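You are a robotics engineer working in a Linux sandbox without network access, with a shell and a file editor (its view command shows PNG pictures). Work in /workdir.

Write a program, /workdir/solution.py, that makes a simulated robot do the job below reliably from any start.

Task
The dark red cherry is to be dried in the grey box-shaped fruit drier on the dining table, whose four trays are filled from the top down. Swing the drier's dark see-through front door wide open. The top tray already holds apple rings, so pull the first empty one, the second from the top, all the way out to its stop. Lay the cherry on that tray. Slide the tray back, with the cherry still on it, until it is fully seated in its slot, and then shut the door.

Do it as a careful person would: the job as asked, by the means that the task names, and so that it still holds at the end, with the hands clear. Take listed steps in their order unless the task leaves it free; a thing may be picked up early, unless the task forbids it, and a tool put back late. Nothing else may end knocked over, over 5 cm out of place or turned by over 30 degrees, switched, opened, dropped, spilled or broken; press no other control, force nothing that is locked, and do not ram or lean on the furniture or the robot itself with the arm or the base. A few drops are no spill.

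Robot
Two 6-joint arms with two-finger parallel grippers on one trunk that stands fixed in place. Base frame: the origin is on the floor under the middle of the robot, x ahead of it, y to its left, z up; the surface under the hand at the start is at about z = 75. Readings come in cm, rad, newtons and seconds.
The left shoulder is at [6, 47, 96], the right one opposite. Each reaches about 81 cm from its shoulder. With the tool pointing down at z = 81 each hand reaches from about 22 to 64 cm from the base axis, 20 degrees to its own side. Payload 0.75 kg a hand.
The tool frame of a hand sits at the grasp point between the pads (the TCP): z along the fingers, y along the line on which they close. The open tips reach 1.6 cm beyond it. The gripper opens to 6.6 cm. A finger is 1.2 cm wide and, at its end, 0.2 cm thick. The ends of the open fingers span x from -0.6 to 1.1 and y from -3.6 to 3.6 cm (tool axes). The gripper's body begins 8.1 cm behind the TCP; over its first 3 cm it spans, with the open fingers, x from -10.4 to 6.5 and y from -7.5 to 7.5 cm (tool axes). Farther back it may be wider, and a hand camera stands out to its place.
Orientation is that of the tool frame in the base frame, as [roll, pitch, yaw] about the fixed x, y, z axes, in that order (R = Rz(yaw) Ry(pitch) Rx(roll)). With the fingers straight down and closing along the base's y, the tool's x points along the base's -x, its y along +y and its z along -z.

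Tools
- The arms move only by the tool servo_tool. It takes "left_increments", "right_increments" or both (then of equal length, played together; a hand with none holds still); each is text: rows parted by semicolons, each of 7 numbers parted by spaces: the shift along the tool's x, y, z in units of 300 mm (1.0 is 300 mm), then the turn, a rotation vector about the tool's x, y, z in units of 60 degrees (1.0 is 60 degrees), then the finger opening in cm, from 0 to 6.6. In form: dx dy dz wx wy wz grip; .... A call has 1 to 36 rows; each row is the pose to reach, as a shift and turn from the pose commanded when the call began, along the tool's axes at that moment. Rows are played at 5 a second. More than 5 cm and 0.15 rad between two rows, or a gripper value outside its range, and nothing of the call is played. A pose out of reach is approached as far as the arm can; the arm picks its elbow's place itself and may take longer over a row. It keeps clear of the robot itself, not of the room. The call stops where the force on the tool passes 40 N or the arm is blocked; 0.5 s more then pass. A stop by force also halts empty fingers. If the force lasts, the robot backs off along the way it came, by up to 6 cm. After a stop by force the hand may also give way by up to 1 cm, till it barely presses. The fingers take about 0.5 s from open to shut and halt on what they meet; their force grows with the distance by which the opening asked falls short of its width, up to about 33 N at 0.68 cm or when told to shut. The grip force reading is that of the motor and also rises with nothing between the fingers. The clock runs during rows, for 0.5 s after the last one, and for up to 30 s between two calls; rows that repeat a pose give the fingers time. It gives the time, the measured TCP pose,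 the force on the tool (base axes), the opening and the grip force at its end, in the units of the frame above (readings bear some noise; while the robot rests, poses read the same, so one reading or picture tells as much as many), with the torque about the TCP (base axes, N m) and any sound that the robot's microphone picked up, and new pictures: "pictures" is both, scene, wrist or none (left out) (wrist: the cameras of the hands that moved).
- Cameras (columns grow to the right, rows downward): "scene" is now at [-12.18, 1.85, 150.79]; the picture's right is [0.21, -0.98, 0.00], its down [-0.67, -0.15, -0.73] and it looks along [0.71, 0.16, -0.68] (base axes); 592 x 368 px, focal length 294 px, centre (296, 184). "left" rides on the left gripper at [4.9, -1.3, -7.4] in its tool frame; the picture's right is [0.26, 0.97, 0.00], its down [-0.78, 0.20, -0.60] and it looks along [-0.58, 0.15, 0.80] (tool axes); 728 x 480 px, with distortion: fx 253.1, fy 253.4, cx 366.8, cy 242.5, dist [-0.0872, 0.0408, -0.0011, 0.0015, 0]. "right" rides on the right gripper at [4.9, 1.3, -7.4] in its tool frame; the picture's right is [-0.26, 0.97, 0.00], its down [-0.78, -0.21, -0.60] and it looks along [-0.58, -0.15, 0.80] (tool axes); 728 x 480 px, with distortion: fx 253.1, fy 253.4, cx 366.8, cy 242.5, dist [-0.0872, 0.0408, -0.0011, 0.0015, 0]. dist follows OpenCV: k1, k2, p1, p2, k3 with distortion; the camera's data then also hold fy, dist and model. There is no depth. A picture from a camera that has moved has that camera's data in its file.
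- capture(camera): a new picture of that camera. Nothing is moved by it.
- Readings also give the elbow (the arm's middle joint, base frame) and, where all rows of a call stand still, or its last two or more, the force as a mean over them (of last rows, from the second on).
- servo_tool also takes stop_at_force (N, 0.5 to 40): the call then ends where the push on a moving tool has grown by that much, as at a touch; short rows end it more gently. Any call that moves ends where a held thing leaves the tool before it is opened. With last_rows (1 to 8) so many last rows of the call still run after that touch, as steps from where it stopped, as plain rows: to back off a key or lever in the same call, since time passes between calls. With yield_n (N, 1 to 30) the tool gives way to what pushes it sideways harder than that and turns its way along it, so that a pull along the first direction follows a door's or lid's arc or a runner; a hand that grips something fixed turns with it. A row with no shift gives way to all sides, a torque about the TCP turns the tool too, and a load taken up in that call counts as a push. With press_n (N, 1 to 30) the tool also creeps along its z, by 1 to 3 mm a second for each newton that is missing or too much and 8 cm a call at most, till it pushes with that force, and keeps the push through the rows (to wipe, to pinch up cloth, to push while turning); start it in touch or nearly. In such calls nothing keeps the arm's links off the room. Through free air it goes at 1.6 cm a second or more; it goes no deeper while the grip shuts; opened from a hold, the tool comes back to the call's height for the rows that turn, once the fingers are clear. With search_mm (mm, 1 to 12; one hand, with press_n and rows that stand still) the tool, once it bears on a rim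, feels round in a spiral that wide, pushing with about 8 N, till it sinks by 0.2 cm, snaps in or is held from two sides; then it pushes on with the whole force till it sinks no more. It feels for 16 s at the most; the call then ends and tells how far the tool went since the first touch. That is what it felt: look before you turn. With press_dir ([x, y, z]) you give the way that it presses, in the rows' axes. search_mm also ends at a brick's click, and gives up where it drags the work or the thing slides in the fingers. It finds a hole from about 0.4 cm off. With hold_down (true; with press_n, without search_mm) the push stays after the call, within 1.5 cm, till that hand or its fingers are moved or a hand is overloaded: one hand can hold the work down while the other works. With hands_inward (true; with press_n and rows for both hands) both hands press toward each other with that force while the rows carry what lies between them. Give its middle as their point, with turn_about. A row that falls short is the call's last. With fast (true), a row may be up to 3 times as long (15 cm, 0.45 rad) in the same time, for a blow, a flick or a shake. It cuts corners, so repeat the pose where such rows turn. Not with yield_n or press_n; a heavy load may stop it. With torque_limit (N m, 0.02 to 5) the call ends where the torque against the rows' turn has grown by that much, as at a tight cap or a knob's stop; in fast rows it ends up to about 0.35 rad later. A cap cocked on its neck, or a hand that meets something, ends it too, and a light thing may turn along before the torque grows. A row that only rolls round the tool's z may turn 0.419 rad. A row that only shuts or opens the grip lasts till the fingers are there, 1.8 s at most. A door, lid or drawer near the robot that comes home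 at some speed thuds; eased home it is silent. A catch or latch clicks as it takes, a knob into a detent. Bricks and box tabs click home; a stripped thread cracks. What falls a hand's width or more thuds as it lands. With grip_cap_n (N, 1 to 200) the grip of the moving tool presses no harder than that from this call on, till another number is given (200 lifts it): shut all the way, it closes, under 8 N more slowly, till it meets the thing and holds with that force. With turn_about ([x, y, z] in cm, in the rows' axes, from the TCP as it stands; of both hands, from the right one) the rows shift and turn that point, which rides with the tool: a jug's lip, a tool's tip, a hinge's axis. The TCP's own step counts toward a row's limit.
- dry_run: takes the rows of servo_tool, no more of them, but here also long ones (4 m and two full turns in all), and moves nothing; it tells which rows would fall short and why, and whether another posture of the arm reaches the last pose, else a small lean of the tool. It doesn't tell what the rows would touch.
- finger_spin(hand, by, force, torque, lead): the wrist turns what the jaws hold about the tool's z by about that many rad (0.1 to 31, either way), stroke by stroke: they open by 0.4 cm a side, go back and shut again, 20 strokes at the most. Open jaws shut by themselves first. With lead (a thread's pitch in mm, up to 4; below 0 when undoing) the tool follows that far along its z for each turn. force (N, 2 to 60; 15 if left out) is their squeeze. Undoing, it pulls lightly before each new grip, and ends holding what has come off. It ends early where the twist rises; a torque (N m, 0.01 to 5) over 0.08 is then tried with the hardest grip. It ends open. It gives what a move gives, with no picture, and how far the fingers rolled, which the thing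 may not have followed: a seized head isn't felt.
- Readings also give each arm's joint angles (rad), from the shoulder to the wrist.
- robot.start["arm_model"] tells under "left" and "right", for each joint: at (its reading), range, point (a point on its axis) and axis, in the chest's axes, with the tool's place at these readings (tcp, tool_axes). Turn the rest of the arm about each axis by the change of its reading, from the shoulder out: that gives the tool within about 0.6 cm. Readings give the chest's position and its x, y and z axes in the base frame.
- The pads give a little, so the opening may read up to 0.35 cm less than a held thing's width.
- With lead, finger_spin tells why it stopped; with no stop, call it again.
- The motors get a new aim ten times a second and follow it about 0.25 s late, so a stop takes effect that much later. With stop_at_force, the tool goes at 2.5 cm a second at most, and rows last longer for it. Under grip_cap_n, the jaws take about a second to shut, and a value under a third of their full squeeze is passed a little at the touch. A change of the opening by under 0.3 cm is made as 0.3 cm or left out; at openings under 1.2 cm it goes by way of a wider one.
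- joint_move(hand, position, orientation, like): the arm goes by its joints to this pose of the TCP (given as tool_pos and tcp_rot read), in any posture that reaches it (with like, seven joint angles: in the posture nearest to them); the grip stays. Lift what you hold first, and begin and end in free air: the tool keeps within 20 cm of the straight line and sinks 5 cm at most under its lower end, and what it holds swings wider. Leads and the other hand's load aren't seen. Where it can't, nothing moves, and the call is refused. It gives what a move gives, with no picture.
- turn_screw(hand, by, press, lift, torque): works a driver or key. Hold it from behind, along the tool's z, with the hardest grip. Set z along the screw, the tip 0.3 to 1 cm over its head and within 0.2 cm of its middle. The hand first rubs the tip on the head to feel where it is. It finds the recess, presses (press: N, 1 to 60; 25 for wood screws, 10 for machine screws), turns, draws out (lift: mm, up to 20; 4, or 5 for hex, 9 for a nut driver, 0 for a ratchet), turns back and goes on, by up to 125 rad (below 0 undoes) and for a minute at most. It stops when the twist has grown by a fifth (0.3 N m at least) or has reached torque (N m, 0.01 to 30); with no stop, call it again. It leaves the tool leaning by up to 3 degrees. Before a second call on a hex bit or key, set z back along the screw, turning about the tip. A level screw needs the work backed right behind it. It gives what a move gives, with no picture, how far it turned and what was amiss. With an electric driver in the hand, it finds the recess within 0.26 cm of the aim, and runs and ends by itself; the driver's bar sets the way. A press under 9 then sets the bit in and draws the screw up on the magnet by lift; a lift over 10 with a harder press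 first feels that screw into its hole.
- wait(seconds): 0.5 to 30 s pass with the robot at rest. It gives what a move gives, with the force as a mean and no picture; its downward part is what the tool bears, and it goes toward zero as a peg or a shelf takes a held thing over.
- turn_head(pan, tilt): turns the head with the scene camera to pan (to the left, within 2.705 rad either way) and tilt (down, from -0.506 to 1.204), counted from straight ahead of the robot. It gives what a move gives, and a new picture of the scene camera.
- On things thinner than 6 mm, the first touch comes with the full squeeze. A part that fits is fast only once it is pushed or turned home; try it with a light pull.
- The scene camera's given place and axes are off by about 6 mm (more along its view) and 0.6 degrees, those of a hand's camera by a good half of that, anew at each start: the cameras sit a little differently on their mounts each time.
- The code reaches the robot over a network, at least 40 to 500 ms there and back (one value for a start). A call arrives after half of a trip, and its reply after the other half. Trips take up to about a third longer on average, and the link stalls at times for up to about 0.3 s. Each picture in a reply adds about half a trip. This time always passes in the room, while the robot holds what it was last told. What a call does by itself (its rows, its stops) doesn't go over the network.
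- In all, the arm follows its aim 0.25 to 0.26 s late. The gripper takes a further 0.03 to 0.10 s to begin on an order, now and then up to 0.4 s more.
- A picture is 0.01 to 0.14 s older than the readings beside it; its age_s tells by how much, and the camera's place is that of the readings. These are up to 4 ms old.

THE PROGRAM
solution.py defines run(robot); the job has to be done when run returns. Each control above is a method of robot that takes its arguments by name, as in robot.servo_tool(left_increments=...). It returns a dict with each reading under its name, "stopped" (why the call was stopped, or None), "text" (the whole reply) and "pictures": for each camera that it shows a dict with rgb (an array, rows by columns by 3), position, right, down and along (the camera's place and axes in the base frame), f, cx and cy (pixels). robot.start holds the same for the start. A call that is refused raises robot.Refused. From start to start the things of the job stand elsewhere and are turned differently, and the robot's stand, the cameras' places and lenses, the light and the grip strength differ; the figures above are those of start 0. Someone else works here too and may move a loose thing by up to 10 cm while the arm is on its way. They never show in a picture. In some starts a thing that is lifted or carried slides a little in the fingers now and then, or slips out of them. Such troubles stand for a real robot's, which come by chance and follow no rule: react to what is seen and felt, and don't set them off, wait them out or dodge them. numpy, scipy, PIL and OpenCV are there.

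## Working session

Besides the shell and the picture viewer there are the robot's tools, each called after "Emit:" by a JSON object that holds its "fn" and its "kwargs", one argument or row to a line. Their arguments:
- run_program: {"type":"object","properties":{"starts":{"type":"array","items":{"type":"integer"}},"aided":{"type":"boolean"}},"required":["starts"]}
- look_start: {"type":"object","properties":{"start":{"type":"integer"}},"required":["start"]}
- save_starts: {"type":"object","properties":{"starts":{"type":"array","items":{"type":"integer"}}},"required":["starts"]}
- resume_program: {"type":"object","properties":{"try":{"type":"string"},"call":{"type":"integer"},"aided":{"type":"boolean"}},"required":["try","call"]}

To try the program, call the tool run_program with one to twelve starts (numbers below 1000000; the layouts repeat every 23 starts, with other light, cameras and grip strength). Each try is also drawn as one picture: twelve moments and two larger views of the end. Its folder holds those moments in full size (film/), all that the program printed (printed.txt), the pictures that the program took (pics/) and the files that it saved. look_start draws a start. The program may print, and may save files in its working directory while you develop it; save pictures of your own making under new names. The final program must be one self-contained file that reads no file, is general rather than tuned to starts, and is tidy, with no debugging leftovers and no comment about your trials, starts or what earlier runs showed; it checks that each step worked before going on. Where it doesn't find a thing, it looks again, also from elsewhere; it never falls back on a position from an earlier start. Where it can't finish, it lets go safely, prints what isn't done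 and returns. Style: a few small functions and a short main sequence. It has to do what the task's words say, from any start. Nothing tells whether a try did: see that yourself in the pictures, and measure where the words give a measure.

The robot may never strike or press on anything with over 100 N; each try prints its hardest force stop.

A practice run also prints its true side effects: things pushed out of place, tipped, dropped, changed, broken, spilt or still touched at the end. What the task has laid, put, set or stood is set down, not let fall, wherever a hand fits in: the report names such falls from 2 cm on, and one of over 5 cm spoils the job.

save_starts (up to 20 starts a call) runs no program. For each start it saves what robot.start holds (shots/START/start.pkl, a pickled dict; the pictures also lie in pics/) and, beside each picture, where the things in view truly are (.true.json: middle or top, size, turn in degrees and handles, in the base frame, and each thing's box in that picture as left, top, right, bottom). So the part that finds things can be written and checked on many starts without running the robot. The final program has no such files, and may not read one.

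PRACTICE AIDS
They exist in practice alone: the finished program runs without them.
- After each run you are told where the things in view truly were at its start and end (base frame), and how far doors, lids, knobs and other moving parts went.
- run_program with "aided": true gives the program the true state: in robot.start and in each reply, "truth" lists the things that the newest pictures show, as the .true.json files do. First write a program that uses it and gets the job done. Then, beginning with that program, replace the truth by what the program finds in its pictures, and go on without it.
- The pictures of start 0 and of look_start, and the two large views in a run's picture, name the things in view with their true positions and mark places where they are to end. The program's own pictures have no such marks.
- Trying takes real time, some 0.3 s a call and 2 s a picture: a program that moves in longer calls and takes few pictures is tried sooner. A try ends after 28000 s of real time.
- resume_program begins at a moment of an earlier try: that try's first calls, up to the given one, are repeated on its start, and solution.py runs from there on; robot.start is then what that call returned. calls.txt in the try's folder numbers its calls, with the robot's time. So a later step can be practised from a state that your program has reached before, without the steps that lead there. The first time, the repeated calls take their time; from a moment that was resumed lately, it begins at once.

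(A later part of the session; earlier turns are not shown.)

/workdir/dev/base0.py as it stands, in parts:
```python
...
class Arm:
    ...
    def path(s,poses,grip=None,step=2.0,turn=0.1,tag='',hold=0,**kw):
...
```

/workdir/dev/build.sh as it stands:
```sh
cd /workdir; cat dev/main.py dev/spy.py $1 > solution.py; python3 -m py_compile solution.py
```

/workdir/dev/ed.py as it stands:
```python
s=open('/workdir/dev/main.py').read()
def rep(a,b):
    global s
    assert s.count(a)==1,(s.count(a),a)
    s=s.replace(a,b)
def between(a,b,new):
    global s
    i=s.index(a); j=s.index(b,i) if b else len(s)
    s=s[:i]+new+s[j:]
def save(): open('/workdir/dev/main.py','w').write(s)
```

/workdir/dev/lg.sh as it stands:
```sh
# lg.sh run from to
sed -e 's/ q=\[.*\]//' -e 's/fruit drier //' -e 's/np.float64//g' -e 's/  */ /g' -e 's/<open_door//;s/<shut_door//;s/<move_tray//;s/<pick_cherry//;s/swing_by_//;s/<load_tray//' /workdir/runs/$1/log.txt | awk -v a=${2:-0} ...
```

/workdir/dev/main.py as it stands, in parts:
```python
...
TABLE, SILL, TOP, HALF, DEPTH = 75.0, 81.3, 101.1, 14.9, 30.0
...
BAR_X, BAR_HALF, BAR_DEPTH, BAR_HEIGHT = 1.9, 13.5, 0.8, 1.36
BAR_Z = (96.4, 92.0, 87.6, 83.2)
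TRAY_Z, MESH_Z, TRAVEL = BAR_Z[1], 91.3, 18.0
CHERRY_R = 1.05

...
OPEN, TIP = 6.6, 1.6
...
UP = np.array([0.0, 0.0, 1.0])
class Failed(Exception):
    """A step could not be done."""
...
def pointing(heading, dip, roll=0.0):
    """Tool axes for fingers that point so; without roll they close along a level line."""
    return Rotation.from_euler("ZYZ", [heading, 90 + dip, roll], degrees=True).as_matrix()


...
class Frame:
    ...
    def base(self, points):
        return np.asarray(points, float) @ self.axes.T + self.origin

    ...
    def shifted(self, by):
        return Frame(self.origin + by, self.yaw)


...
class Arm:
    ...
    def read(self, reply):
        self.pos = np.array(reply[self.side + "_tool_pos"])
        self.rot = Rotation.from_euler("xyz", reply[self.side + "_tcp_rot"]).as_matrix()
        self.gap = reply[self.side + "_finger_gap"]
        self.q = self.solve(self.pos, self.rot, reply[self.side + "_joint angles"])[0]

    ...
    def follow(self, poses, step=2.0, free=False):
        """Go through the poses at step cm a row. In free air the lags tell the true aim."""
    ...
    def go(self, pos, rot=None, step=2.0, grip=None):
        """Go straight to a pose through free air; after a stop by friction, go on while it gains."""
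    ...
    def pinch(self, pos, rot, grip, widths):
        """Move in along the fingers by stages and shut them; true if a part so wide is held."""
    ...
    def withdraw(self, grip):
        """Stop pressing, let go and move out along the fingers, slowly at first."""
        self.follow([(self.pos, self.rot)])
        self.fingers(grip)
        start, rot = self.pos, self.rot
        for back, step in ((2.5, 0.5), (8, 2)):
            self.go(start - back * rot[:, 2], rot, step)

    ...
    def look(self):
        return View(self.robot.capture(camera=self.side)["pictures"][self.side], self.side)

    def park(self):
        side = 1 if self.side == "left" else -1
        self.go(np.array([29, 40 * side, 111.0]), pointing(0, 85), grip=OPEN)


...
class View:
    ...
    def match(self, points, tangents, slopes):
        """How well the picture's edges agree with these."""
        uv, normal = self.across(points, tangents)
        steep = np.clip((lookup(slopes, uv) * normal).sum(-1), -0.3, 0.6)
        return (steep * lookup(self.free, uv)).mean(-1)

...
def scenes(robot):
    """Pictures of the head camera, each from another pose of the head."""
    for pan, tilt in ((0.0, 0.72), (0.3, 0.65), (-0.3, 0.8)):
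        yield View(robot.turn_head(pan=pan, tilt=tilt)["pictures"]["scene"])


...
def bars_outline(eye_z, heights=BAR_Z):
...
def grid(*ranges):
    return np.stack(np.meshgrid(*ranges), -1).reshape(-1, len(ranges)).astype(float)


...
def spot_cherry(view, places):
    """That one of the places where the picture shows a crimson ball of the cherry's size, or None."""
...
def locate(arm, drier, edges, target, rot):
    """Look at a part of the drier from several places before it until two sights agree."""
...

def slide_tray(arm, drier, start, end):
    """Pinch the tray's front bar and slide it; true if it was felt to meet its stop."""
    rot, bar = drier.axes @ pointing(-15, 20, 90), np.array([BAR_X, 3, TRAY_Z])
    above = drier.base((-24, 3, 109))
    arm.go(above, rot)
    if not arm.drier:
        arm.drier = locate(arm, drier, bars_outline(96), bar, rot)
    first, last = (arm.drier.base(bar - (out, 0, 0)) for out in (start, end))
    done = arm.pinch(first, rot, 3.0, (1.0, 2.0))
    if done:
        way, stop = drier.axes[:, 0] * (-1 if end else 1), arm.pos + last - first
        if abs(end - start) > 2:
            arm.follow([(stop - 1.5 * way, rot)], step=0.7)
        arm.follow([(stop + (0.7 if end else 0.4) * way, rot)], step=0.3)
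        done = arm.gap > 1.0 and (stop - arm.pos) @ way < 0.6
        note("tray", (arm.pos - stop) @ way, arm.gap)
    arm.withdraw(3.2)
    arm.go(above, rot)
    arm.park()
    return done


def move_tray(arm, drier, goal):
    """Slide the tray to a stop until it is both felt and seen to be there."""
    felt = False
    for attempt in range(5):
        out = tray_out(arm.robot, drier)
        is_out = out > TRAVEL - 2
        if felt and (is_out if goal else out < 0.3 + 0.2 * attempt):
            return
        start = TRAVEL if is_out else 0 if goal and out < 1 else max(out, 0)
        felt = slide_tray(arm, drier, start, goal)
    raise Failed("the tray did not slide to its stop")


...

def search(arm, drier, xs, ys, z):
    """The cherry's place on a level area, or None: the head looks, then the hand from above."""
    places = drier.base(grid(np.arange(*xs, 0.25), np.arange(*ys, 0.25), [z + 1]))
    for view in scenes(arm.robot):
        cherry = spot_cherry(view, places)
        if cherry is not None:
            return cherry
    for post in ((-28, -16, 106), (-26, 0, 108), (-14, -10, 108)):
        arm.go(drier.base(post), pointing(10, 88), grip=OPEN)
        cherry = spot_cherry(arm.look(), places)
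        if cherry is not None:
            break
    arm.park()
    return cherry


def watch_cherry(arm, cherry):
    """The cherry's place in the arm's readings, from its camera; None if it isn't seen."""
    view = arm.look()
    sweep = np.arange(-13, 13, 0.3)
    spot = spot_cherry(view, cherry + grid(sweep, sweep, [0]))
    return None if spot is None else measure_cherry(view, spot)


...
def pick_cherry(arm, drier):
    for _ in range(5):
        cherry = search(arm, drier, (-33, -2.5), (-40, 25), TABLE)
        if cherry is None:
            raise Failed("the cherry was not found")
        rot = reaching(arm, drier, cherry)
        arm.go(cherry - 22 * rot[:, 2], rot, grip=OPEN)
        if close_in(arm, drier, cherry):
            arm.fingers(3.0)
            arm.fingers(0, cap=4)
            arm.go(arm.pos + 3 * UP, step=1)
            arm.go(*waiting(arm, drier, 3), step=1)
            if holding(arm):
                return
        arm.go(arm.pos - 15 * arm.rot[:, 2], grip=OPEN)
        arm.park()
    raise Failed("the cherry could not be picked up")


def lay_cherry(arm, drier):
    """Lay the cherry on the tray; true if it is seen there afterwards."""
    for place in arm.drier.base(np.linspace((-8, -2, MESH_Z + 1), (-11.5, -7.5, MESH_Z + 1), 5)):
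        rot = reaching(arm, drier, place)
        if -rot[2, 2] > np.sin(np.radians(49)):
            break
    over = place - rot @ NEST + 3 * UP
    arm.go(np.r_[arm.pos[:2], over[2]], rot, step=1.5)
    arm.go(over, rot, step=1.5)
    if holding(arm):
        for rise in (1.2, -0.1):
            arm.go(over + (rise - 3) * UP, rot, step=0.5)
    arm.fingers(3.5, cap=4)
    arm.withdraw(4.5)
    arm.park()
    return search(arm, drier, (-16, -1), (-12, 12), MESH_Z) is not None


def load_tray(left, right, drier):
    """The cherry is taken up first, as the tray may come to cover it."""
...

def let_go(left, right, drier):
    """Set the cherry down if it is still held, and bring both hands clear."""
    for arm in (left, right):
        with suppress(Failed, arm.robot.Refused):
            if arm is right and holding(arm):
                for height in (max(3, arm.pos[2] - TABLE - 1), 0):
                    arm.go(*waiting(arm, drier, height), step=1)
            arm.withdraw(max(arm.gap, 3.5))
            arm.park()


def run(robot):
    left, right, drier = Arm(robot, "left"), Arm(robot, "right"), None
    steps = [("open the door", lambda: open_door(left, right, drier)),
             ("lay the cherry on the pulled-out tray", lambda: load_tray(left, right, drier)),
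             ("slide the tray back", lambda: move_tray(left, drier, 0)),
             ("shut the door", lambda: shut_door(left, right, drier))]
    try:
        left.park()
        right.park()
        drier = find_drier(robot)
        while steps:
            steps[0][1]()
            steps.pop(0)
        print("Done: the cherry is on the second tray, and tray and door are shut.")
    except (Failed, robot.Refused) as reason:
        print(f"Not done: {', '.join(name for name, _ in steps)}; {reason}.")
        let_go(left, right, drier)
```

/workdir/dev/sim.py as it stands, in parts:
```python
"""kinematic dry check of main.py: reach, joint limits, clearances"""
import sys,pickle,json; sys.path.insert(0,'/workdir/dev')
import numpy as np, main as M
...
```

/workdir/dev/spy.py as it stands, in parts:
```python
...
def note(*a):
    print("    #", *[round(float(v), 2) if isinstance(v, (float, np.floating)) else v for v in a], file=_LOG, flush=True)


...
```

```bash
cd /workdir; for r in runs/015* runs/016* runs/017*; do echo -n "$(basename $r): "; grep -B4 "# tray " $r/log.txt | grep -E "^\[|# tray |upper tray" | sed -e 's/ q=\[[^]]*\]//' -e 's/.*slide_tray.* F=/F=/' -e 's/gap.*gf=[0-9.]*//' -e 's/.*upper tray (\([-0-9.]*\).*/T\1/' -e 's/  */ /g' | cut -c1-44 | tr '\n' ' '; echo; done
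```

```text
015_start1: F=[ 14.6 -25.8 -12.3]  T18.0  # tray 0.07 1.55 F=[-21.5 24. 6.7]  T-0.0  # tray 0.04 1.57 
015_start10: F=[ 19. -23.6 -5. ]  T18.0  # tray -0.05 1.41 F=[-29.9 23.5 7. ]  T-0.0  # tray -0.01 1.39 
015_start16: F=[ 14.4 -23.9 -9.7]  T18.0  # tray 0.08 1.61 F=[-26.3 27.1 4.9]  T-0.0  # tray -0.06 1.58 
015_start5: T18.0  # tray 0.07 1.52 F=[-30.1 21.5 7.1]  T-0.0  # tray 0.09 1.44 
015_start6: F=[ 9.8 -17.5 -11.8]  T18.0  # tray -0.04 1.43 F=[-25.7 26.6 6.8]  T-0.0  # tray -0.06 1.45 
015_start8: F=[ 15.5 -27.2 -12.1]  T18.0  # tray 0.02 1.45 F=[ 3.7 -7.5 1.4] STOP stopped in row 8 (lef T-0.0  # tray 0.01 1.45 
016_start11: F=[ 19.2 -24.3 -10.8]  T18.0  # tray 0.02 1.47 F=[ 1.6 -3.7 1.2] STOP stopped in row 8 (lef T-0.0  # tray -0.02 1.47 
016_start14: F=[ 18.1 -20.1 -12.1]  T18.0  # tray 0.04 1.54 F=[-26.1 18.6 5.7]  T-0.0  # tray 0.03 1.54 
016_start15: F=[ 19.8 -25.8 -11.1]  T18.0  # tray 0.07 1.38 F=[-5.2 0.8 0.8] STOP stopped in row 8 (left T-0.0  # tray -0.06 1.39 
016_start17: F=[ 8.2 -6.3 -7.1]  T17.91  # tray -0.08 1.32 F=[-13.7 11.2 3. ]  T0.02  # tray -0.1 1.3 
016_start19: T18.0  # tray 0.03 1.6 F=[-5.7 2. -0.1] STOP stopped in row 5 (left T-0.0  # tray -1.04 1.52 F=[-8.5 6.7 6.9]  T0.0 F=[-28.8 22.9 7.6]   # tray 0.12 1.52 
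016_start2: F=[ 19.8 -24.2 -12.1]  T18.0  # tray 0.1 1.68 F=[-1. -0.8 1.1] STOP stopped in row 7 (left T-0.0  # tray -0.11 1.63 
016_start21: F=[ 13.9 -24.2 -11. ]  T18.0  # tray -0.05 1.42 F=[-22.9 25.1 4.8]  T-0.0  # tray 0.01 1.4 
016_start22: F=[ 13. -17.8 -9.7]  T18.0  # tray -0.02 1.55 F=[-17.7 18.8 3.7]  T-0.0  # tray -0.04 1.5 
016_start7: F=[ 19.2 -22.6 -12.1]  T18.0  # tray 0.07 1.57 F=[-5.6 2.9 1.6] STOP stopped in row 7 (left T-0.0  # tray 0.06 1.54 
017_start100: T18.0  # tray 0.21 1.48 F=[ 2.8 -7.4 0. ] STOP stopped in row 8 (lef T-0.0  # tray 0.02 1.44 
017_start101: F=[ 19.5 -26. -12.6]  T18.0  # tray 0.11 1.58 F=[-4.1 3.1 0.1] STOP stopped in row 5 (left T-0.0  # tray -1.15 1.66 T0.01 F=[-26.3 25.2 7.5]  T-0.0  # tray 0.06 1.6 
017_start102: F=[ 22. -25.9 -12.7]  T18.0  # tray 0.18 1.35 F=[-3.1 0.3 1.1] STOP stopped in row 8 (left T-0.0  # tray -0.16 1.35 
017_start103: T18.0  # tray 0.09 1.4 F=[-5.7 3.7 0.1] STOP stopped in row 9 (left T-0.0  # tray 0.03 1.4 
017_start104: F=[ 23.2 -22.8 -12.3]  T18.0  # tray 0.06 1.57 F=[-25.8 18.5 6.7]  T-0.0  # tray -0.08 1.57 
017_start105: F=[ 21.8 -21.9 -16.7]  T18.0  # tray 0.14 1.59 F=[-2.8 -0.7 1.7] STOP stopped in row 8 (lef T-0.0  # tray 0.05 1.54 
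017_start106: T18.0  # tray 0.1 1.6 F=[-22.9 16.4 5.1]  T-0.0  # tray -0.0 1.6 
017_start107: T18.0  # tray 0.16 1.4 F=[-6.7 6.7 1.2] STOP stopped in row 9 (left T-0.0  # tray -0.03 1.37 
017_start108: F=[ 18.2 -24.4 -10. ]  T18.0  # tray 0.08 1.59 F=[-18.2 18.1 4.7]  T-0.0  # tray -0.08 1.52 
017_start109: T18.0  # tray 0.19 1.52 F=[-28.6 22.3 7.9]  T-0.0  # tray 0.12 1.5 
```

```bash
cd /workdir; sed -n 372,425p dev/main.py; cat dev/rs1.py; cat dev/t8.py
```

```text
    fits = []
    for _ in range(4):
        guess = guesses[scores.argmax()]
        fits.append(refine(view, edges, guess, about, np.array(spread, float)))
        scores[np.linalg.norm((guesses - guess) * [40, 40, 40, 1, 1, 1], axis=1) < 2.5] = -1
    return max(fits, key=lambda result: result[1])


def grid(*ranges):
    return np.stack(np.meshgrid(*ranges), -1).reshape(-1, len(ranges)).astype(float)


def find_drier(robot):
    """The drier's frame, from the head camera."""
    guesses = grid([0], [0], np.radians(np.arange(-30, 31, 5)),
                   np.arange(40, 76, 1.0), np.arange(-25, 31, 1.0), [0])
    for view in scenes(robot):
        change, share = fit(view, drier_outline(), guesses, np.zeros(3),
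                            [1e-4, 1e-4, 0.5, 100, 100, 1e-2], blur=2)
        note("drier", change, share)
        if share > 0.55:
            return Frame(change[3:], np.degrees(change[2]))
    raise Failed("the drier was not found")


def sight(arm, drier, edges):
    """The drier's frame in this arm's own readings, from its camera; None if it isn't seen."""
    view = arm.look()
    edges = drier.base(edges[0]), edges[1] @ drier.axes.T
    sweep = np.radians(np.arange(-12.5, 12.6, 1.25))
    guesses = grid(sweep, sweep, np.radians(np.arange(-8, 8.1, 2)), [0], [0], np.arange(-3, 4, 1.5))
    guesses = (guesses.reshape(-1, 3) @ view.axes).reshape(-1, 6)
    change, share = fit(view, edges, guesses, view.pos, [0.08] * 3 + [2.0] * 3, blur=4)
    in_view = lookup(view.free, view.pixels(displaced(edges, change, view.pos)[0])).mean()
    truly = view.pos + (arm.pos - view.pos - change[3:]) @ turn(change[:3])
    note("sight", arm.side, np.degrees(change[:3]), arm.pos - truly, share, in_view)
    if share < max(0.25, 0.7 * in_view) or np.linalg.norm(arm.pos - truly) > 6:
        return None
    return drier.shifted(arm.pos - truly)


def door_angle(robot, drier):
    """How far the door stands open."""
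    angles = np.arange(-2, 114, 0.5)
    points, tangents = map(np.array, zip(*map(door_outline, angles)))
    normals = on_door(angles, 0, 1, 0) - on_door(angles, 0, 0, 0)
    for view in scenes(robot):
        facing = np.sign(normals @ (drier.local(view.pos) - on_door(0, 0, 0, 0)))
        scores = view.match(drier.base(points), tangents @ drier.axes.T * facing[:, None, None],
                            view.slopes(1.2))
        note("door", angles[scores.argmax()], scores.max())
        if scores.max() > 0.2:
            return angles[scores.argmax()]
    raise Failed("the door was not found")
import sys,re,numpy as np
for run in sys.argv[1:]:
    log=open(f'{run}/log.txt').read(); g=lambda p: re.findall(p,log)
    n=lambda s: len(g('# sight '+s))
    T=[[float(x) for x in m.split(',')] for m in g(r'T cherry \[(.*)\]')]
    fl=lambda p: [float(x) for x in g(p)] or [9]
    print(run.split('/')[-1],'share',g(r'# drier \[.*?\] (\S+)'),'sights',n('right'),n('left'),'doors',len(g('# door ')),'min',min(fl(r'# door \S+ (\S+)')),'slides',len(g('# tray ')),'spots',len(g('# spot')),'min',min(fl(r'# spot \[.*?\] (\S+)')),
      'stops',[(k,t.split('<')[0][:6],w[:12]) for k,t,w in g(r'\[(\d+)\] (\S+) .*STOP .*?hand\): (.*)')],'thud' if 'thud' in log else '','end',T[-1:] )
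from t7 import *
L=[]
M.note=lambda *a: L.append(a)
for run in sys.argv[1:]:
    run=run.split('/')[-1]; d=parse(run); s=run+' '
    C=calls(run,'tray_out')
    for f,t,_ in C:
        try: s+='%.1f/%.1f '%(tray_out(Fake(load(f)),d),t)
        except Failed: s+='FAIL/%.1f '%t
    if len(C)>1:
        spot_cherry(View(load(C[1][0])),d.base(grid(np.arange(-16,-1,.25),np.arange(-12,12,.25),[92.3]))); s+=' emptytray %.2f'%L[-1][2]
    if len(C)>3:
        spot_cherry(View(load(C[3][0])),d.base(grid(np.arange(-33,-1,.25),np.arange(-40,25,.25),[76]))); s+=' emptytable %.2f %s'%(L[-1][2],d.local(L[-1][1])[:2])
    print(s)
```

```bash
cd /workdir; sh dev/lg.sh 017_start101 64 90 | cut -c1-260; sh dev/lg.sh 016_start19 66 96 | cut -c1-260
```

```text
[64] slide_tray t=156.0 L n=10 p=[ 29.73 1.31 109.24] F=[ 1.6 1.2 -8.1] gap=3.17 gf=0.1 | # err [-0.07 0.12 0.24]
[65] park<slide_tray t=163.8 L n=35 p=[ 28.95 39.78 111.3 ] F=[ 1.3 -2.8 -8.6] gap=6.55 gf=0.2 | T cherry [31.0, -20.0, 78.9] | # err [-0.05 -0.22 0.3 ]
[66] tray_out t=165.1 | # tray_out [(1.5500000000000038), (18.850000000000023)] 165.71 214.08
[67] lay_cherry t=168.6 R n=13 p=[ 30.73 -19.6 96.39] F=[ 0.5 -0.3 -10.6] gap=2.09 gf=3.0 | T cherry [30.5, -19.8, 94.8] | # err [-0.1 0.08 -0.07]
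[68] lay_cherry t=173.1 R n=18 p=[44.84 -3.5 96.37] F=[-16.9 -20.7 -6.2] gap=2.09 gf=2.6 | T cherry [44.7, -3.7, 94.8] | # err [ 0.15 -0.02 -0.09]
[69] lay_cherry t=175.3 R n=7 p=[44.86 -3.59 94.27] F=[5. 7.1 7.4] gap=2.09 gf=2.8 | T cherry [44.8, -3.8, 92.8] | # err [ 0.17 -0.11 -0.39]
[70] lay_cherry t=176.9 R n=4 p=[44.86 -3.55 93.65] F=[9.7 8.5 9.7] gap=2.11 gf=3.0 | T cherry [44.8, -3.8, 92.3] | # err [ 0.17 -0.07 0.29]
[71] fingers<lay_cherry t=178.8 R n=2 p=[44.78 -3.56 93.65] F=[0.2 2. 0.8] gap=3.49 gf=0.1 | T cherry [44.7, -3.8, 92.3]
[72] withdraw<lay_cherry t=180.0 R n=2 p=[44.4 -3.51 93.17] F=[7.5 8.5 6.6] gap=3.49 gf=1.0 | # err [-0.38 0.05 -0.48]
[73] fingers<withdraw<lay_cherry t=181.8 R n=2 p=[44.35 -3.51 93.17] F=[2.1 3.9 2.4] gap=4.48 gf=0.1
[74] withdraw<lay_cherry t=184.4 R n=9 p=[43.44 -3.53 96.36] F=[14.3 16.6 -1.1] gap=4.48 gf=0.0 | # err [-0.17 0.37 0.83]
[75] withdraw<lay_cherry t=186.2 R n=5 p=[ 41.86 -5.08 100.51] F=[-1.8 -2.8 -9.3] gap=4.48 gf=0.1 | # err [-0.13 -0.33 -0.2 ]
[76] park<lay_cherry t=191.8 R n=24 p=[ 28.71 -40. 110.52] F=[11.7 5. 6.9] gap=6.59 gf=0.1 | # err [-0.29 0. -0.48]
[77] search<lay_cherry t=193.1 | # spot [45.29 -3.6 92.3 ] 0.4
[78] tray_out t=194.6 | # tray_out [(1.5500000000000038), (18.850000000000023)] 162.72 212.76
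[79] slide_tray t=202.6 L n=35 p=[ 29.77 1.07 108.69] F=[-2.4 14.4 -2.7] gap=6.55 gf=0.1 | # err [-0.03 -0.12 -0.31]
[80] pinch<slide_tray t=205.4 L n=10 p=[30.42 3.66 93.3 ] F=[-1.1 -3.8 4.3] gap=2.95 gf=0.1 | # err [ 0.3 0.07 -0.11]
[81] pinch<slide_tray t=207.4 L n=6 p=[33.06 2.88 92.05] F=[-4.8 12.7 3.3] gap=2.95 gf=0.1 | # err [-0.23 0.15 -0.16]
[82] pinch<slide_tray t=209.1 L n=5 p=[35.59 2.08 91.38] F=[-6.2 12.3 2.9] gap=2.95 gf=0.1 | # err [ 0.03 -0.04 0.02]
[83] pinch<slide_tray t=210.7 L n=4 p=[37.67 1.69 91.21] F=[-6.4 15.2 6.8] gap=3.01 gf=1.8 | T upper tray (16.96, [[37.8, -1.4, 92.0]]) | T cherry [45.7, -3.8, 92.3] | # err [0.29 0.06 0.53]
[84] fingers<pinch<slide_tray t=212.1 L n=2 p=[37.88 1.56 91.77] F=[-3.1 9.1 7.6] gap=1.67 gf=32.4 | T upper tray (16.95, [[37.8, -1.4, 92.0]]) | T cherry [45.8, -3.8, 92.3]
[85] fingers<pinch<slide_tray t=213.3 L n=2 p=[37.89 1.55 91.77] F=[-2.9 7.9 7.5] gap=1.67 gf=33.0 | T upper tray (16.93, [[37.9, -1.4, 92.0]])
[86] slide_tray t=219.5 L n=27 p=[54.22 1.33 91.81] F=[-12. 13.6 5.9] gap=1.67 gf=33.2 | T upper tray (0.51, [[54.3, -1.7, 92.0]]) | T cherry [62.2, -4.1, 92.3] | # err [-0.17 -0.18 0.04]
[87] slide_tray t=221.3 L n=8 p=[54.74 1.3 91.78] F=[-4.1 3.1 0.1] gap=1.66 gf=32.8 STOP stopped in row 5 (left hand): the force on the tool passed its limit at 40 N (the readings are from after the stop); the commanded pose is no | T upper tray (-0.0, [[54.8,
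[88] withdraw<slide_tray t=222.5 L n=2 p=[54.73 1.3 91.79] F=[-5.2 5.9 0.4] gap=1.66 gf=33.0 | # err [-0.01 0. 0.01]
[89] fingers<withdraw<slide_tray t=223.9 L n=2 p=[54.74 1.2 91.94] F=[ 1.7 -4.9 0.7] gap=3.15 gf=0.1
[90] withdraw<slide_tray t=226.3 L n=8 p=[52.55 1.73 92.6 ] F=[ 12.9 -15.4 -6.6] gap=3.15 gf=0.1 | # err [ 0.08 -0.07 -0.19]

[66] slide_tray t=155.4 L n=9 p=[40.99 4.82 91.81] F=[ 21.2 -25.1 -12.5] gap=1.6 gf=33.2 | T door (106.0, [58.1, 18.0, 85.0]) | T upper tray (18.0, [[41.9, 3.1, 92.0]]) | T cherry [33.9, -14.1, 79.1] | # err [ 0.37 0.21 -0.04] | # tray 0.03 1.6
[67] withdraw<slide_tray t=156.4 L n=2 p=[41. 4.84 91.81] F=[ 11.7 -21.2 -11.5] gap=1.6 gf=33.1 | # err [0.01 0.02 0. ]
[68] fingers<withdraw<slide_tray t=158.4 L n=2 p=[41.02 4.84 91.81] F=[0.9 1.4 0.6] gap=3.2 gf=0.2 | T cherry [33.8, -14.1, 79.1]
[69] withdraw<slide_tray t=160.2 L n=6 p=[38.77 5.7 92.68] F=[ 7.1 -12.9 -7.9] gap=3.2 gf=0.1 | # err [0.02 0.26 0.01]
[70] withdraw<slide_tray t=161.6 L n=4 p=[33.68 6.86 94.59] F=[ 5.7 -13.5 -6.5] gap=3.2 gf=0.2 | T cherry [33.9, -14.1, 79.1] | # err [-0.07 0.09 0.04]
[71] slide_tray t=164.4 L n=11 p=[ 33.63 5.48 109.33] F=[ 1.4 0.2 -10. ] gap=3.2 gf=0.1 | T cherry [33.9, -14.1, 79.2] | # err [-0.03 -0.08 0.33]
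[72] park<slide_tray t=172.1 L n=35 p=[ 29.38 40. 111.03] F=[ 1. -1.6 -9.5] gap=6.56 gf=0.0 | # err [0.38 0. 0.03]
[73] tray_out t=173.2 | # tray_out [(1.450000000000004), (18.650000000000016)] 170.59 235.45
[74] lay_cherry t=176.6 R n=14 p=[ 34.84 -15.34 96.26] F=[ 0.3 -1.1 -11.2] gap=2.08 gf=2.9 | T cherry [34.6, -14.1, 95.6] | # err [ 0.15 -0.07 0.47]
[75] lay_cherry t=180.8 R n=18 p=[50.48 0.16 95.46] F=[-17.6 -21.2 -3.8] gap=2.08 gf=1.9 | T cherry [50.3, 1.3, 94.9] | # err [-0.13 -0.05 -0.33]
[76] lay_cherry t=182.4 R n=5 p=[50.7 0.15 93.85] F=[3.8 5.2 6.9] gap=2.08 gf=2.4 | T cherry [50.5, 1.3, 93.3] | # err [ 0.09 -0.06 -0.14]
[77] lay_cherry t=183.8 R n=4 p=[50.71 0.16 92.93] F=[6.6 9.1 8.3] gap=2.08 gf=3.0 | T cherry [50.5, 1.3, 92.4] | # err [ 0.1 -0.05 0.24]
[78] fingers<lay_cherry t=185.9 R n=2 p=[50.66 0.05 92.88] F=[ -6.4 -10. -1. ] gap=3.48 gf=0.1 | T cherry [51.0, 1.8, 92.3]
[79] withdraw<lay_cherry t=186.8 R n=2 p=[50.53 0.03 92.68] F=[6.4 9.2 8. ] gap=3.48 gf=0.7 | # err [-0.13 -0.02 -0.2 ]
[80] fingers<withdraw<lay_cherry t=188.9 R n=2 p=[50.59 0.05 92.75] F=[5.8 5.9 2.2] gap=4.48 gf=0.0 | T upper tray (17.98, [[42.0, 3.1, 92.0]])
[81] withdraw<lay_cherry t=191.5 R n=10 p=[49.02 -0.72 94.53] F=[10.7 12.3 -4.4] gap=4.48 gf=0.0 | # err [-0.2 -0.08 -0.19]
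[82] withdraw<lay_cherry t=192.9 R n=4 p=[46.04 -2.19 99.43] F=[15.9 20. 0.4] gap=4.48 gf=0.0 | # err [-0.15 -0.04 0.37]
[83] park<lay_cherry t=198.7 R n=26 p=[ 29.29 -39.75 111.08] F=[ 7. 4.2 -0.3] gap=6.6 gf=0.1 | # err [0.29 0.25 0.08]
[84] search<lay_cherry t=199.8 | # spot [50.92 1.36 92.3 ] 0.28
[85] tray_out t=200.9 | # tray_out [(1.450000000000004), (18.650000000000016)] 170.97 234.19
[86] slide_tray t=208.6 L n=35 p=[ 33.5 5.32 108.92] F=[-3.6 9.3 -0.9] gap=6.56 gf=0.0 | # err [-0.16 -0.24 -0.08]
[87] pinch<slide_tray t=211.6 L n=12 p=[33.81 7.15 93.72] F=[ 0.4 -3.8 5.7] gap=2.96 gf=0.1 | # err [ 0.2 0.48 -0.02]
[88] pinch<slide_tray t=213.4 L n=6 p=[36.66 5.49 92.38] F=[-6.6 11.7 3. ] gap=2.96 gf=0.1 | # err [-0.13 -0.34 -0.16]
[89] pinch<slide_tray t=214.8 L n=4 p=[39.14 5.46 91.65] F=[-6.9 13. 3.3] gap=2.96 gf=0.1 | # err [ 0.08 0.23 -0.04]
[90] pinch<slide_tray t=216.4 L n=5 p=[41.06 4.73 91.33] F=[-7.4 13.4 6.9] gap=3.0 gf=1.4 | T upper tray (17.03, [[42.9, 3.1, 92.0]]) | T cherry [52.0, 1.8, 92.3] | # err [ 0.19 -0.02 0.32]
[91] fingers<pinch<slide_tray t=217.6 L n=2 p=[41.37 4.68 91.95] F=[-4.4 10.3 7.7] gap=1.52 gf=33.3 | T upper tray (16.96, [[43.0, 3.1, 92.0]]) | T cherry [52.1, 1.8, 92.3]
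[92] fingers<pinch<slide_tray t=218.6 L n=2 p=[41.39 4.67 91.95] F=[-4.8 9.6 8.8] gap=1.52 gf=32.6 | T upper tray (16.94, [[43.0, 3.1, 92.0]])
[93] slide_tray t=224.6 L n=27 p=[57.99 4.62 92.05] F=[-13.7 13.1 5.4] gap=1.52 gf=33.1 | T upper tray (0.33, [[59.6, 3.1, 92.0]]) | T cherry [68.7, 1.7, 92.3] | # err [ 0.1 -0.1 0.1]
[94] slide_tray t=226.2 L n=9 p=[58.35 4.6 92.03] F=[-5.7 2. -0.1] gap=1.52 gf=33.1 STOP stopped in row 5 (left hand): the force on the tool passed its limit at 40 N (the readings are from after the stop); the commanded pose is no | T upper tray (-0.0, [[59.9,
[95] withdraw<slide_tray t=227.2 L n=2 p=[58.34 4.6 92.04] F=[-5.3 2.5 0.1] gap=1.52 gf=33.1 | # err [-0.01 0. 0.01]
[96] fingers<withdraw<slide_tray t=228.8 L n=2 p=[58.35 4.63 91.96] F=[-4.5 3.5 0.5] gap=3.24 gf=0.1
```

```bash
cd /workdir; cat > dev/zs.py <<'E'
import sys,re,numpy as np
for run in sys.argv[1:]:
    L=open(f'{run}/log.txt').read().split('\n'); out=[]
    P=lambda l: np.array(re.search(r'p=\[(.*?)\]',l).group(1).split(),float)
    calls=[i for i,l in enumerate(L) if l.startswith('[')]
    for k,i in enumerate(calls[:-1]):
        if re.match(r'\[\d+\] pinch<(slide_tray|pull_handle)',L[i]) and 'fingers<pinch' in L[calls[k+1]]:
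            blk='\n'.join(L[i:calls[k+1]]); e=np.array(re.search(r'# err \[(.*?)\]',blk).group(1).split(),float)
            aim=P(L[i])-e; j=k+1
            while 'fingers<pinch' in L[calls[j+1]]: j+=1
            d=P(L[calls[j]])-aim
            if 'slide' in L[i]:
                m=j
                while 'withdraw' not in L[calls[m]]: m+=1
                out.append('aim %.2f errz %+.2f jump %+.2f end %+.2f gf %s'%(aim[2],e[2],d[2],P(L[calls[m]])[2]-aim[2],re.search(r'gf=(\S+)',L[i]).group(1)))
            else: out.append('H err %s jump %s'%(np.round(e,1),np.round(d,1)))
    print(run[5:],' | '.join(out))
E
python3 dev/zs.py runs/015* runs/016* runs/017*
```

```text
015_start1 H err [ 0. -0.  0.] jump [ 0.3 -0.3 -0. ] | aim 91.91 errz -0.02 jump -0.03 end -0.16 gf 0.1 | aim 91.91 errz -0.06 jump -0.19 end -0.05 gf 0.0
015_start10 H err [-0.4  0.4 -0.1] jump [ 0.  -0.4 -0. ] | aim 91.97 errz -0.10 jump +0.00 end +0.08 gf 0.0 | aim 91.97 errz +0.05 jump +0.08 end -0.08 gf 0.0
015_start16 H err [ 0.   0.1 -0.1] jump [ 0.2 -0.  -0.1] | aim 92.60 errz +0.09 jump -0.07 end +0.23 gf 0.0 | aim 92.60 errz -0.06 jump +0.24 end -0.09 gf 0.1
015_start5 H err [-0.1 -0.  -0.1] jump [-0.  -0.  -0.2] | aim 91.37 errz -0.02 jump +0.62 end +0.65 gf 0.2 | aim 91.37 errz +0.03 jump +0.58 end +0.52 gf 0.0
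015_start6 H err [0.2 0.  0.1] jump [ 0.6 -0.5  0. ] | aim 91.45 errz -0.03 jump +0.32 end +0.37 gf 0.0 | aim 91.45 errz +0.14 jump +0.35 end +0.36 gf 0.1
015_start8 H err [ 0.1  0.  -0. ] jump [ 0.2  0.  -0. ] | aim 91.01 errz +0.01 jump +0.45 end +0.31 gf 0.0 | aim 91.01 errz -0.09 jump +0.30 end +0.45 gf 0.1
016_start11 H err [ 0.  -0.1 -0.1] jump [ 0.1  0.1 -0. ] | aim 91.69 errz +0.03 jump +0.15 end +0.14 gf 0.2 | aim 91.69 errz +0.01 jump +0.15 end +0.12 gf 0.1
016_start14 H err [ 0.1  0.  -0.1] jump [ 0.2 -0.1 -0.1] | aim 91.71 errz +0.00 jump +0.20 end +0.25 gf 0.1 | aim 91.71 errz -0.01 jump +0.21 end +0.19 gf 0.1
016_start15 H err [-0.   0.1  0. ] jump [ 0.2 -0.2 -0. ] | aim 91.91 errz -0.02 jump +0.05 end +0.13 gf 0.0 | aim 91.91 errz -0.12 jump +0.11 end +0.01 gf 0.1
016_start17 H err [-0.1 -0.  -0.2] jump [ 0.2 -0.4 -0.1] | aim 91.34 errz +0.17 jump +0.30 end +0.26 gf 0.0 | aim 91.34 errz +0.01 jump +0.20 end +0.25 gf 0.0
016_start19 H err [ 0.1  0.  -0. ] jump [ 0.7 -0.7 -0.1] | aim 91.01 errz +0.22 jump +0.84 end +0.80 gf 0.0 | aim 91.01 errz +0.32 jump +0.94 end +1.03 gf 1.4 | aim 91.01 errz +0.21 jump +0.78 end +0.77 gf 0.2
016_start2 H err [-0.  -0.1  0.1] jump [ 0.2 -0.2  0.1] | aim 92.04 errz +0.06 jump +0.34 end +0.46 gf 0.1 | aim 92.04 errz +0.01 jump +0.45 end +0.34 gf 0.1
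016_start21 H err [-0.1 -0.   0.1] jump [ 0.1 -0.1  0. ] | aim 91.50 errz -0.06 jump +0.39 end +0.51 gf 0.2 | aim 91.50 errz -0.05 jump +0.49 end +0.39 gf 0.1
016_start22 H err [-0. -0. -0.] jump [ 0.1 -0.2 -0. ] | aim 92.19 errz +0.06 jump +0.24 end +0.42 gf 0.0 | aim 92.19 errz -0.08 jump +0.40 end +0.19 gf 0.0
016_start7 H err [-0.  -0.1 -0.1] jump [ 0.2 -0.3 -0.1] | aim 91.53 errz -0.07 jump +0.52 end +0.58 gf 0.1 | aim 91.53 errz +0.02 jump +0.58 end +0.46 gf 0.9
017_start100 H err [-0.2  0.1 -0. ] jump [-0.1  0.3 -0. ] | aim 91.26 errz -0.16 jump +0.23 end +0.12 gf 0.1 | aim 91.26 errz -0.11 jump +0.06 end +0.22 gf 0.0
017_start101 H err [-0.1 -0.   0. ] jump [ 0.1 -0.2 -0. ] | aim 90.68 errz +0.39 jump +0.96 end +0.96 gf 0.5 | aim 90.68 errz +0.53 jump +1.09 end +1.11 gf 1.8 | aim 90.68 errz +0.39 jump +0.94 end +0.93 gf 0.5
017_start102 H err [0.1 0.  0. ] jump [0.1 0.2 0.1] | aim 91.71 errz -0.11 jump +0.10 end +0.22 gf 0.0 | aim 91.71 errz +0.01 jump +0.25 end +0.06 gf 0.2
017_start103 H err [ 0. -0.  0.] jump [ 0.1  0.1 -0. ] | aim 91.79 errz -0.06 jump -0.02 end -0.01 gf 0.1 | aim 91.79 errz +0.12 jump -0.02 end -0.03 gf 0.0
017_start104 H err [-0.  0. -0.] jump [-0.   0.2 -0. ] | aim 91.25 errz -0.03 jump +0.41 end +0.40 gf 0.0 | aim 91.25 errz -0.03 jump +0.39 end +0.39 gf 0.0
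017_start105 H err [-0.1 -0.1 -0.2] jump [ 0.1 -0.3 -0.1] | aim 91.81 errz -0.14 jump -0.06 end -0.09 gf 0.1 | aim 91.81 errz -0.22 jump -0.11 end -0.10 gf 0.1
017_start106 H err [-0.  0. -0.] jump [ 0.4 -0.4 -0.1] | aim 91.45 errz +0.01 jump +0.47 end +0.58 gf 0.1 | aim 91.45 errz -0.02 jump +0.51 end +0.46 gf 0.1
017_start107 H err [ 0.1 -0.   0. ] jump [ 0.3 -0.1  0. ] | aim 92.04 errz +0.02 jump -0.06 end +0.01 gf 0.0 | aim 92.04 errz -0.04 jump -0.07 end -0.13 gf 0.1
017_start108 H err [ 0.  0. -0.] jump [ 0.5 -0.6 -0.1] | aim 92.30 errz -0.12 jump +0.11 end +0.40 gf 0.0 | aim 92.30 errz +0.09 jump +0.37 end +0.02 gf 0.1
017_start109 H err [-0.1 -0.  -0.1] jump [-0.  -0.1 -0.1] | aim 91.65 errz -0.07 jump +0.19 end +0.14 gf 0.1 | aim 91.65 errz +0.05 jump +0.15 end +0.14 gf 0.0
```

```bash
cd /workdir/dev; cp main.py main_v2.py; cat > /tmp/e.py <<'E'
import sys; sys.path.insert(0,'/workdir/dev')
from ed import *
between('def slide_tray(','def move_tray(','''def face_trays(arm, drier):
    """Bring the hand before the trays and above the door, its fingers one over the other."""
    rot = drier.axes @ pointing(-15, 20, 90)
    arm.go(drier.base((-24, 3, 109)), rot)
    return rot


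def slide_tray(arm, drier, start, end):
    """Pinch the tray's front bar and slide it; true if it was felt to meet its stop."""
    rot = face_trays(arm, drier)
    if not arm.drier:
        arm.drier = locate(arm, drier, bars_outline(96), TRAY_GRIP, rot)
    first, last = (arm.drier.base(TRAY_GRIP - (out, 0, 0)) for out in (start, end))
    done = arm.pinch(first, rot, 3.5, (1.0, 2.0))
    if done:
        way, stop = drier.axes[:, 0] * (-1 if end else 1), arm.pos + last - first
        arm.drier = arm.drier.shifted((stop - last) * UP)
        if abs(end - start) > 2:
            arm.follow([(stop - 1.5 * way, rot)], step=0.7)
        arm.follow([(stop + (0.7 if end else 0.25) * way, rot)], step=0.3)
        done = arm.gap > 1.0 and (stop - arm.pos) @ way < 0.6
        note("tray", (arm.pos - stop) @ way, arm.gap)
    arm.withdraw(3.5)
    face_trays(arm, drier)
    arm.park()
    return done


''')
rep('''TRAY_Z, MESH_Z, TRAVEL = BAR_Z[1], 91.3, 18.0
''','''TRAY_GRIP = np.array([BAR_X, 3.0, BAR_Z[1] + 0.35])
MESH_Z, TRAVEL = 91.3, 18.0
ON_TABLE = (-33, -2.5), (-40, 25), TABLE            # level areas: x range, y range, height
ON_TRAY_OUT = (-16, -1), (-12, 12), MESH_Z
ON_TRAY_IN = (3, 27), (-13, 13), MESH_Z
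''')
between('def search(','def watch_cherry(','''def places_on(drier, area):
    """Where the cherry's centre may be on a level area."""
    xs, ys, z = area
    return drier.base(grid(np.arange(*xs, 0.25), np.arange(*ys, 0.25), [z + 1]))


def search(arm, drier, area):
    """The cherry's place on the area, or None: the head looks, then the hand from above."""
    places = places_on(drier, area)
    for view in scenes(arm.robot):
        cherry = spot_cherry(view, places)
        if cherry is not None:
            return cherry
    for post in ((-28, -16, 106), (-26, 0, 108), (-14, -10, 108)):
        arm.go(drier.base(post), pointing(10, 88), grip=OPEN)
        cherry = spot_cherry(arm.look(), places)
        if cherry is not None:
            break
    arm.park()
    return cherry


def peer_in(arm, drier):
    """Whether the hand's camera sees the cherry on the seated tray, behind its front bar."""
    rot = face_trays(arm, drier)
    for offset in ((-9, 0, 5), (-9, -2, 3), (-7, 0, 8)):
        arm.go(arm.drier.base(TRAY_GRIP + offset), rot, grip=OPEN)
        seen = spot_cherry(arm.look(), places_on(arm.drier, ON_TRAY_IN)) is not None
        if seen and not ALL:
            break
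    face_trays(arm, drier)
    arm.park()
    return seen


''')
rep('search(arm, drier, (-33, -2.5), (-40, 25), TABLE)','search(arm, drier, ON_TABLE)')
rep('search(arm, drier, (-16, -1), (-12, 12), MESH_Z)','search(arm, drier, ON_TRAY_OUT)')
rep('''def let_go(''','''def stow_tray(left, right, drier):
    """Slide the tray home, and load it anew if the cherry turns up on the table instead."""
    for _ in range(3):
        move_tray(left, drier, 0)
        if peer_in(left, drier) and not ALL:
            return
        if search(right, drier, ON_TABLE) is None:
            print("The cherry was last seen on the tray before that went in.")
            return
        load_tray(left, right, drier)
    raise Failed("the cherry did not stay on the tray")


def let_go(''')
rep('lambda: move_tray(left, drier, 0))','lambda: stow_tray(left, right, drier))')
save()
E
python3 /tmp/e.py; grep -n TRAY_Z main.py; echo 'ALL = True' > xall.py; sh build.sh dev/xall.py; cat sim.py | head -60
```

```text
"""kinematic dry check of main.py: reach, joint limits, clearances"""
import sys,pickle,json; sys.path.insert(0,'/workdir/dev')
import numpy as np, main as M
from main import *
np.set_printoptions(precision=2,suppress=True,linewidth=190)
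M.note=lambda *a: None
def boxd(P,lo,hi): return np.linalg.norm(np.maximum(np.maximum(np.array(lo)-P,P-np.array(hi)),0),axis=1).min()
class World:
    def __init__(s,i,origin=None,cherry=None):
        s.start=pickle.load(open(f'/workdir/shots/{i}/start.pkl','rb'))
        th={t['name']:t for c in('scene','left','right') for t in json.load(open(f'/workdir/shots/{i}/pics/000_{c}.true.json'))['things']}
        s.d=Frame(np.array(th['fruit drier door']['pivot'])-[.1,14.9,85],0); s.cherry=s.d.local(np.array(th['cherry']['centre'])) if 'cherry' in th else np.array([-8,-8,76.])
        if origin is not None: s.d=Frame(origin,0)
        if cherry is not None: s.cherry=np.array(cherry,float)
        s.door=0; s.out=0; s.rep={}; s.body={}
    def record(s,arm,q,prev):
        f=sys._getframe(2); names=[]
        while f and f.f_code.co_name!='run': names.append(f.f_code.co_name); f=f.f_back
        tag=next((n for n in names if n in('park','pull_handle','sweep_door','push_door','slide_tray','pick_cherry','lay_cherry','find_cherry')),'?')+arm.side[0]
        p,R,pts,_=arm.chain(q); L=s.d.local
        hull=L(p+HULL@R.T); link=L(np.r_[np.linspace(pts[1],pts[3],10),np.linspace(pts[3],pts[5],20),np.linspace(pts[5],p-12*R[:,2],6)])
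        s.body[arm.side]=np.r_[hull,link,L(p)[None]]
        tcp=L(p)
        v=tcp[:2]-[.1,HALF]; a=np.degrees(np.arctan2(-v[0],-v[1]))
        if arm.grip==0 and 'handle' in tag: s.door=max(0,a-5.1)
        if 'sweep' in tag and tcp[2]<100 and abs(a-s.door)<5: s.door=a+5*np.sign(s.door-a)
        if 'push' in tag and tcp[2]<100 and abs(a-s.door)<4:
            s.door=a-4
            if s.door<4: s.door=0; arm.clicked=True
        if arm.grip==0 and 'tray' in tag: s.out=np.clip(2.3-tcp[0],0,18)
        door=np.array([on_door(s.door,a,0,z) for a in np.linspace(0,30,16) for z in np.linspace(81.3,101.1,11)])
        dd=lambda P: np.linalg.norm(P[:,None]-door[None],axis=2).min()
        ob=lambda P: min(boxd(P,(0,-15,75),(30,15,101.1)),boxd(P,(-31,-99,0),(99,99,75)),boxd(P,(1.9-s.out,-13.5,91.3),(2,13.5,92.7)),boxd(P,(4,25,75),(12,33,91.5)),boxd(P,(-21,-36,75),(-1,-16,77)))
        other=s.body.get('left' if arm.side=='right' else 'right')
        v=dict(hull=ob(hull),hdoor=dd(hull),link=ob(link),ldoor=dd(link),q5=abs(q[5]),lim=np.minimum(q-arm.limits[:,0],arm.limits[:,1]-q)[[0,1,3,4,5,6]].min(),
               D=-np.linalg.norm(pts[5]-pts[1]),dq=-np.abs(q-prev).max(),arms=99 if other is None else np.linalg.norm(s.body[arm.side][:,None]-other[None],axis=2).min(),miss=-arm.worst)
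        r=s.rep.setdefault(tag,{})
        for k in v: r[k]=min(r.get(k,99),v[k])
def play(arm,aims,**o):
    w=arm.robot
    for q in aims: w.record(arm,q,arm.q); arm.q=q
    arm.aim=arm.q; arm.pos,arm.rot=arm.chain(arm.q)[:2]; arm.worst=0
    arm.gap=arm.grip if arm.grip>0 else 0 if arm.pos[2]>97.5 else (1.5 if arm.side=='left' else .55 if arm.pos[2]>85 and abs(np.degrees(np.arcsin(-arm.rot[2,2]))-30)<2 else 2.1)
    if arm.side=='right' and arm.gap==2.1: w.cherry=w.d.local(arm.pos+arm.rot@NEST)
    arm.heard=''
    return True
_solve=Arm.solve
def solve(arm,*a):
    q,m=_solve(arm,*a); arm.worst=max(getattr(arm,'worst',0),m); return q,m
Arm.play=play; Arm.solve=solve; Arm.lags=lambda s,q:(np.zeros(7),np.zeros(7)); Arm.look=lambda s:None
M.find_drier=lambda r:r.d; M.sight=lambda a,d,e:d; M.door_angle=lambda r,d:r.door; M.scenes=lambda r:[r]; M.spot_cherry=lambda v,p:1
M.find_cherry=lambda a,d:d.base(a.robot.cherry); M.watch_cherry=lambda a,*c:a.robot.d.base(a.robot.cherry)
M.tray_out=lambda r,d:r.out
def check(*a,**k):
    w=World(*a,**k); c=w.cherry.copy(); M.run(w); print(a,k,w.d.origin,c)
    for t,r in w.rep.items(): print('   %-17s'%t,' '.join(f'{k}={abs(v):5.2f}' for k,v in r.items()))
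if __name__=='__main__':
    for i in sys.argv[1:]: check(int(i))
```

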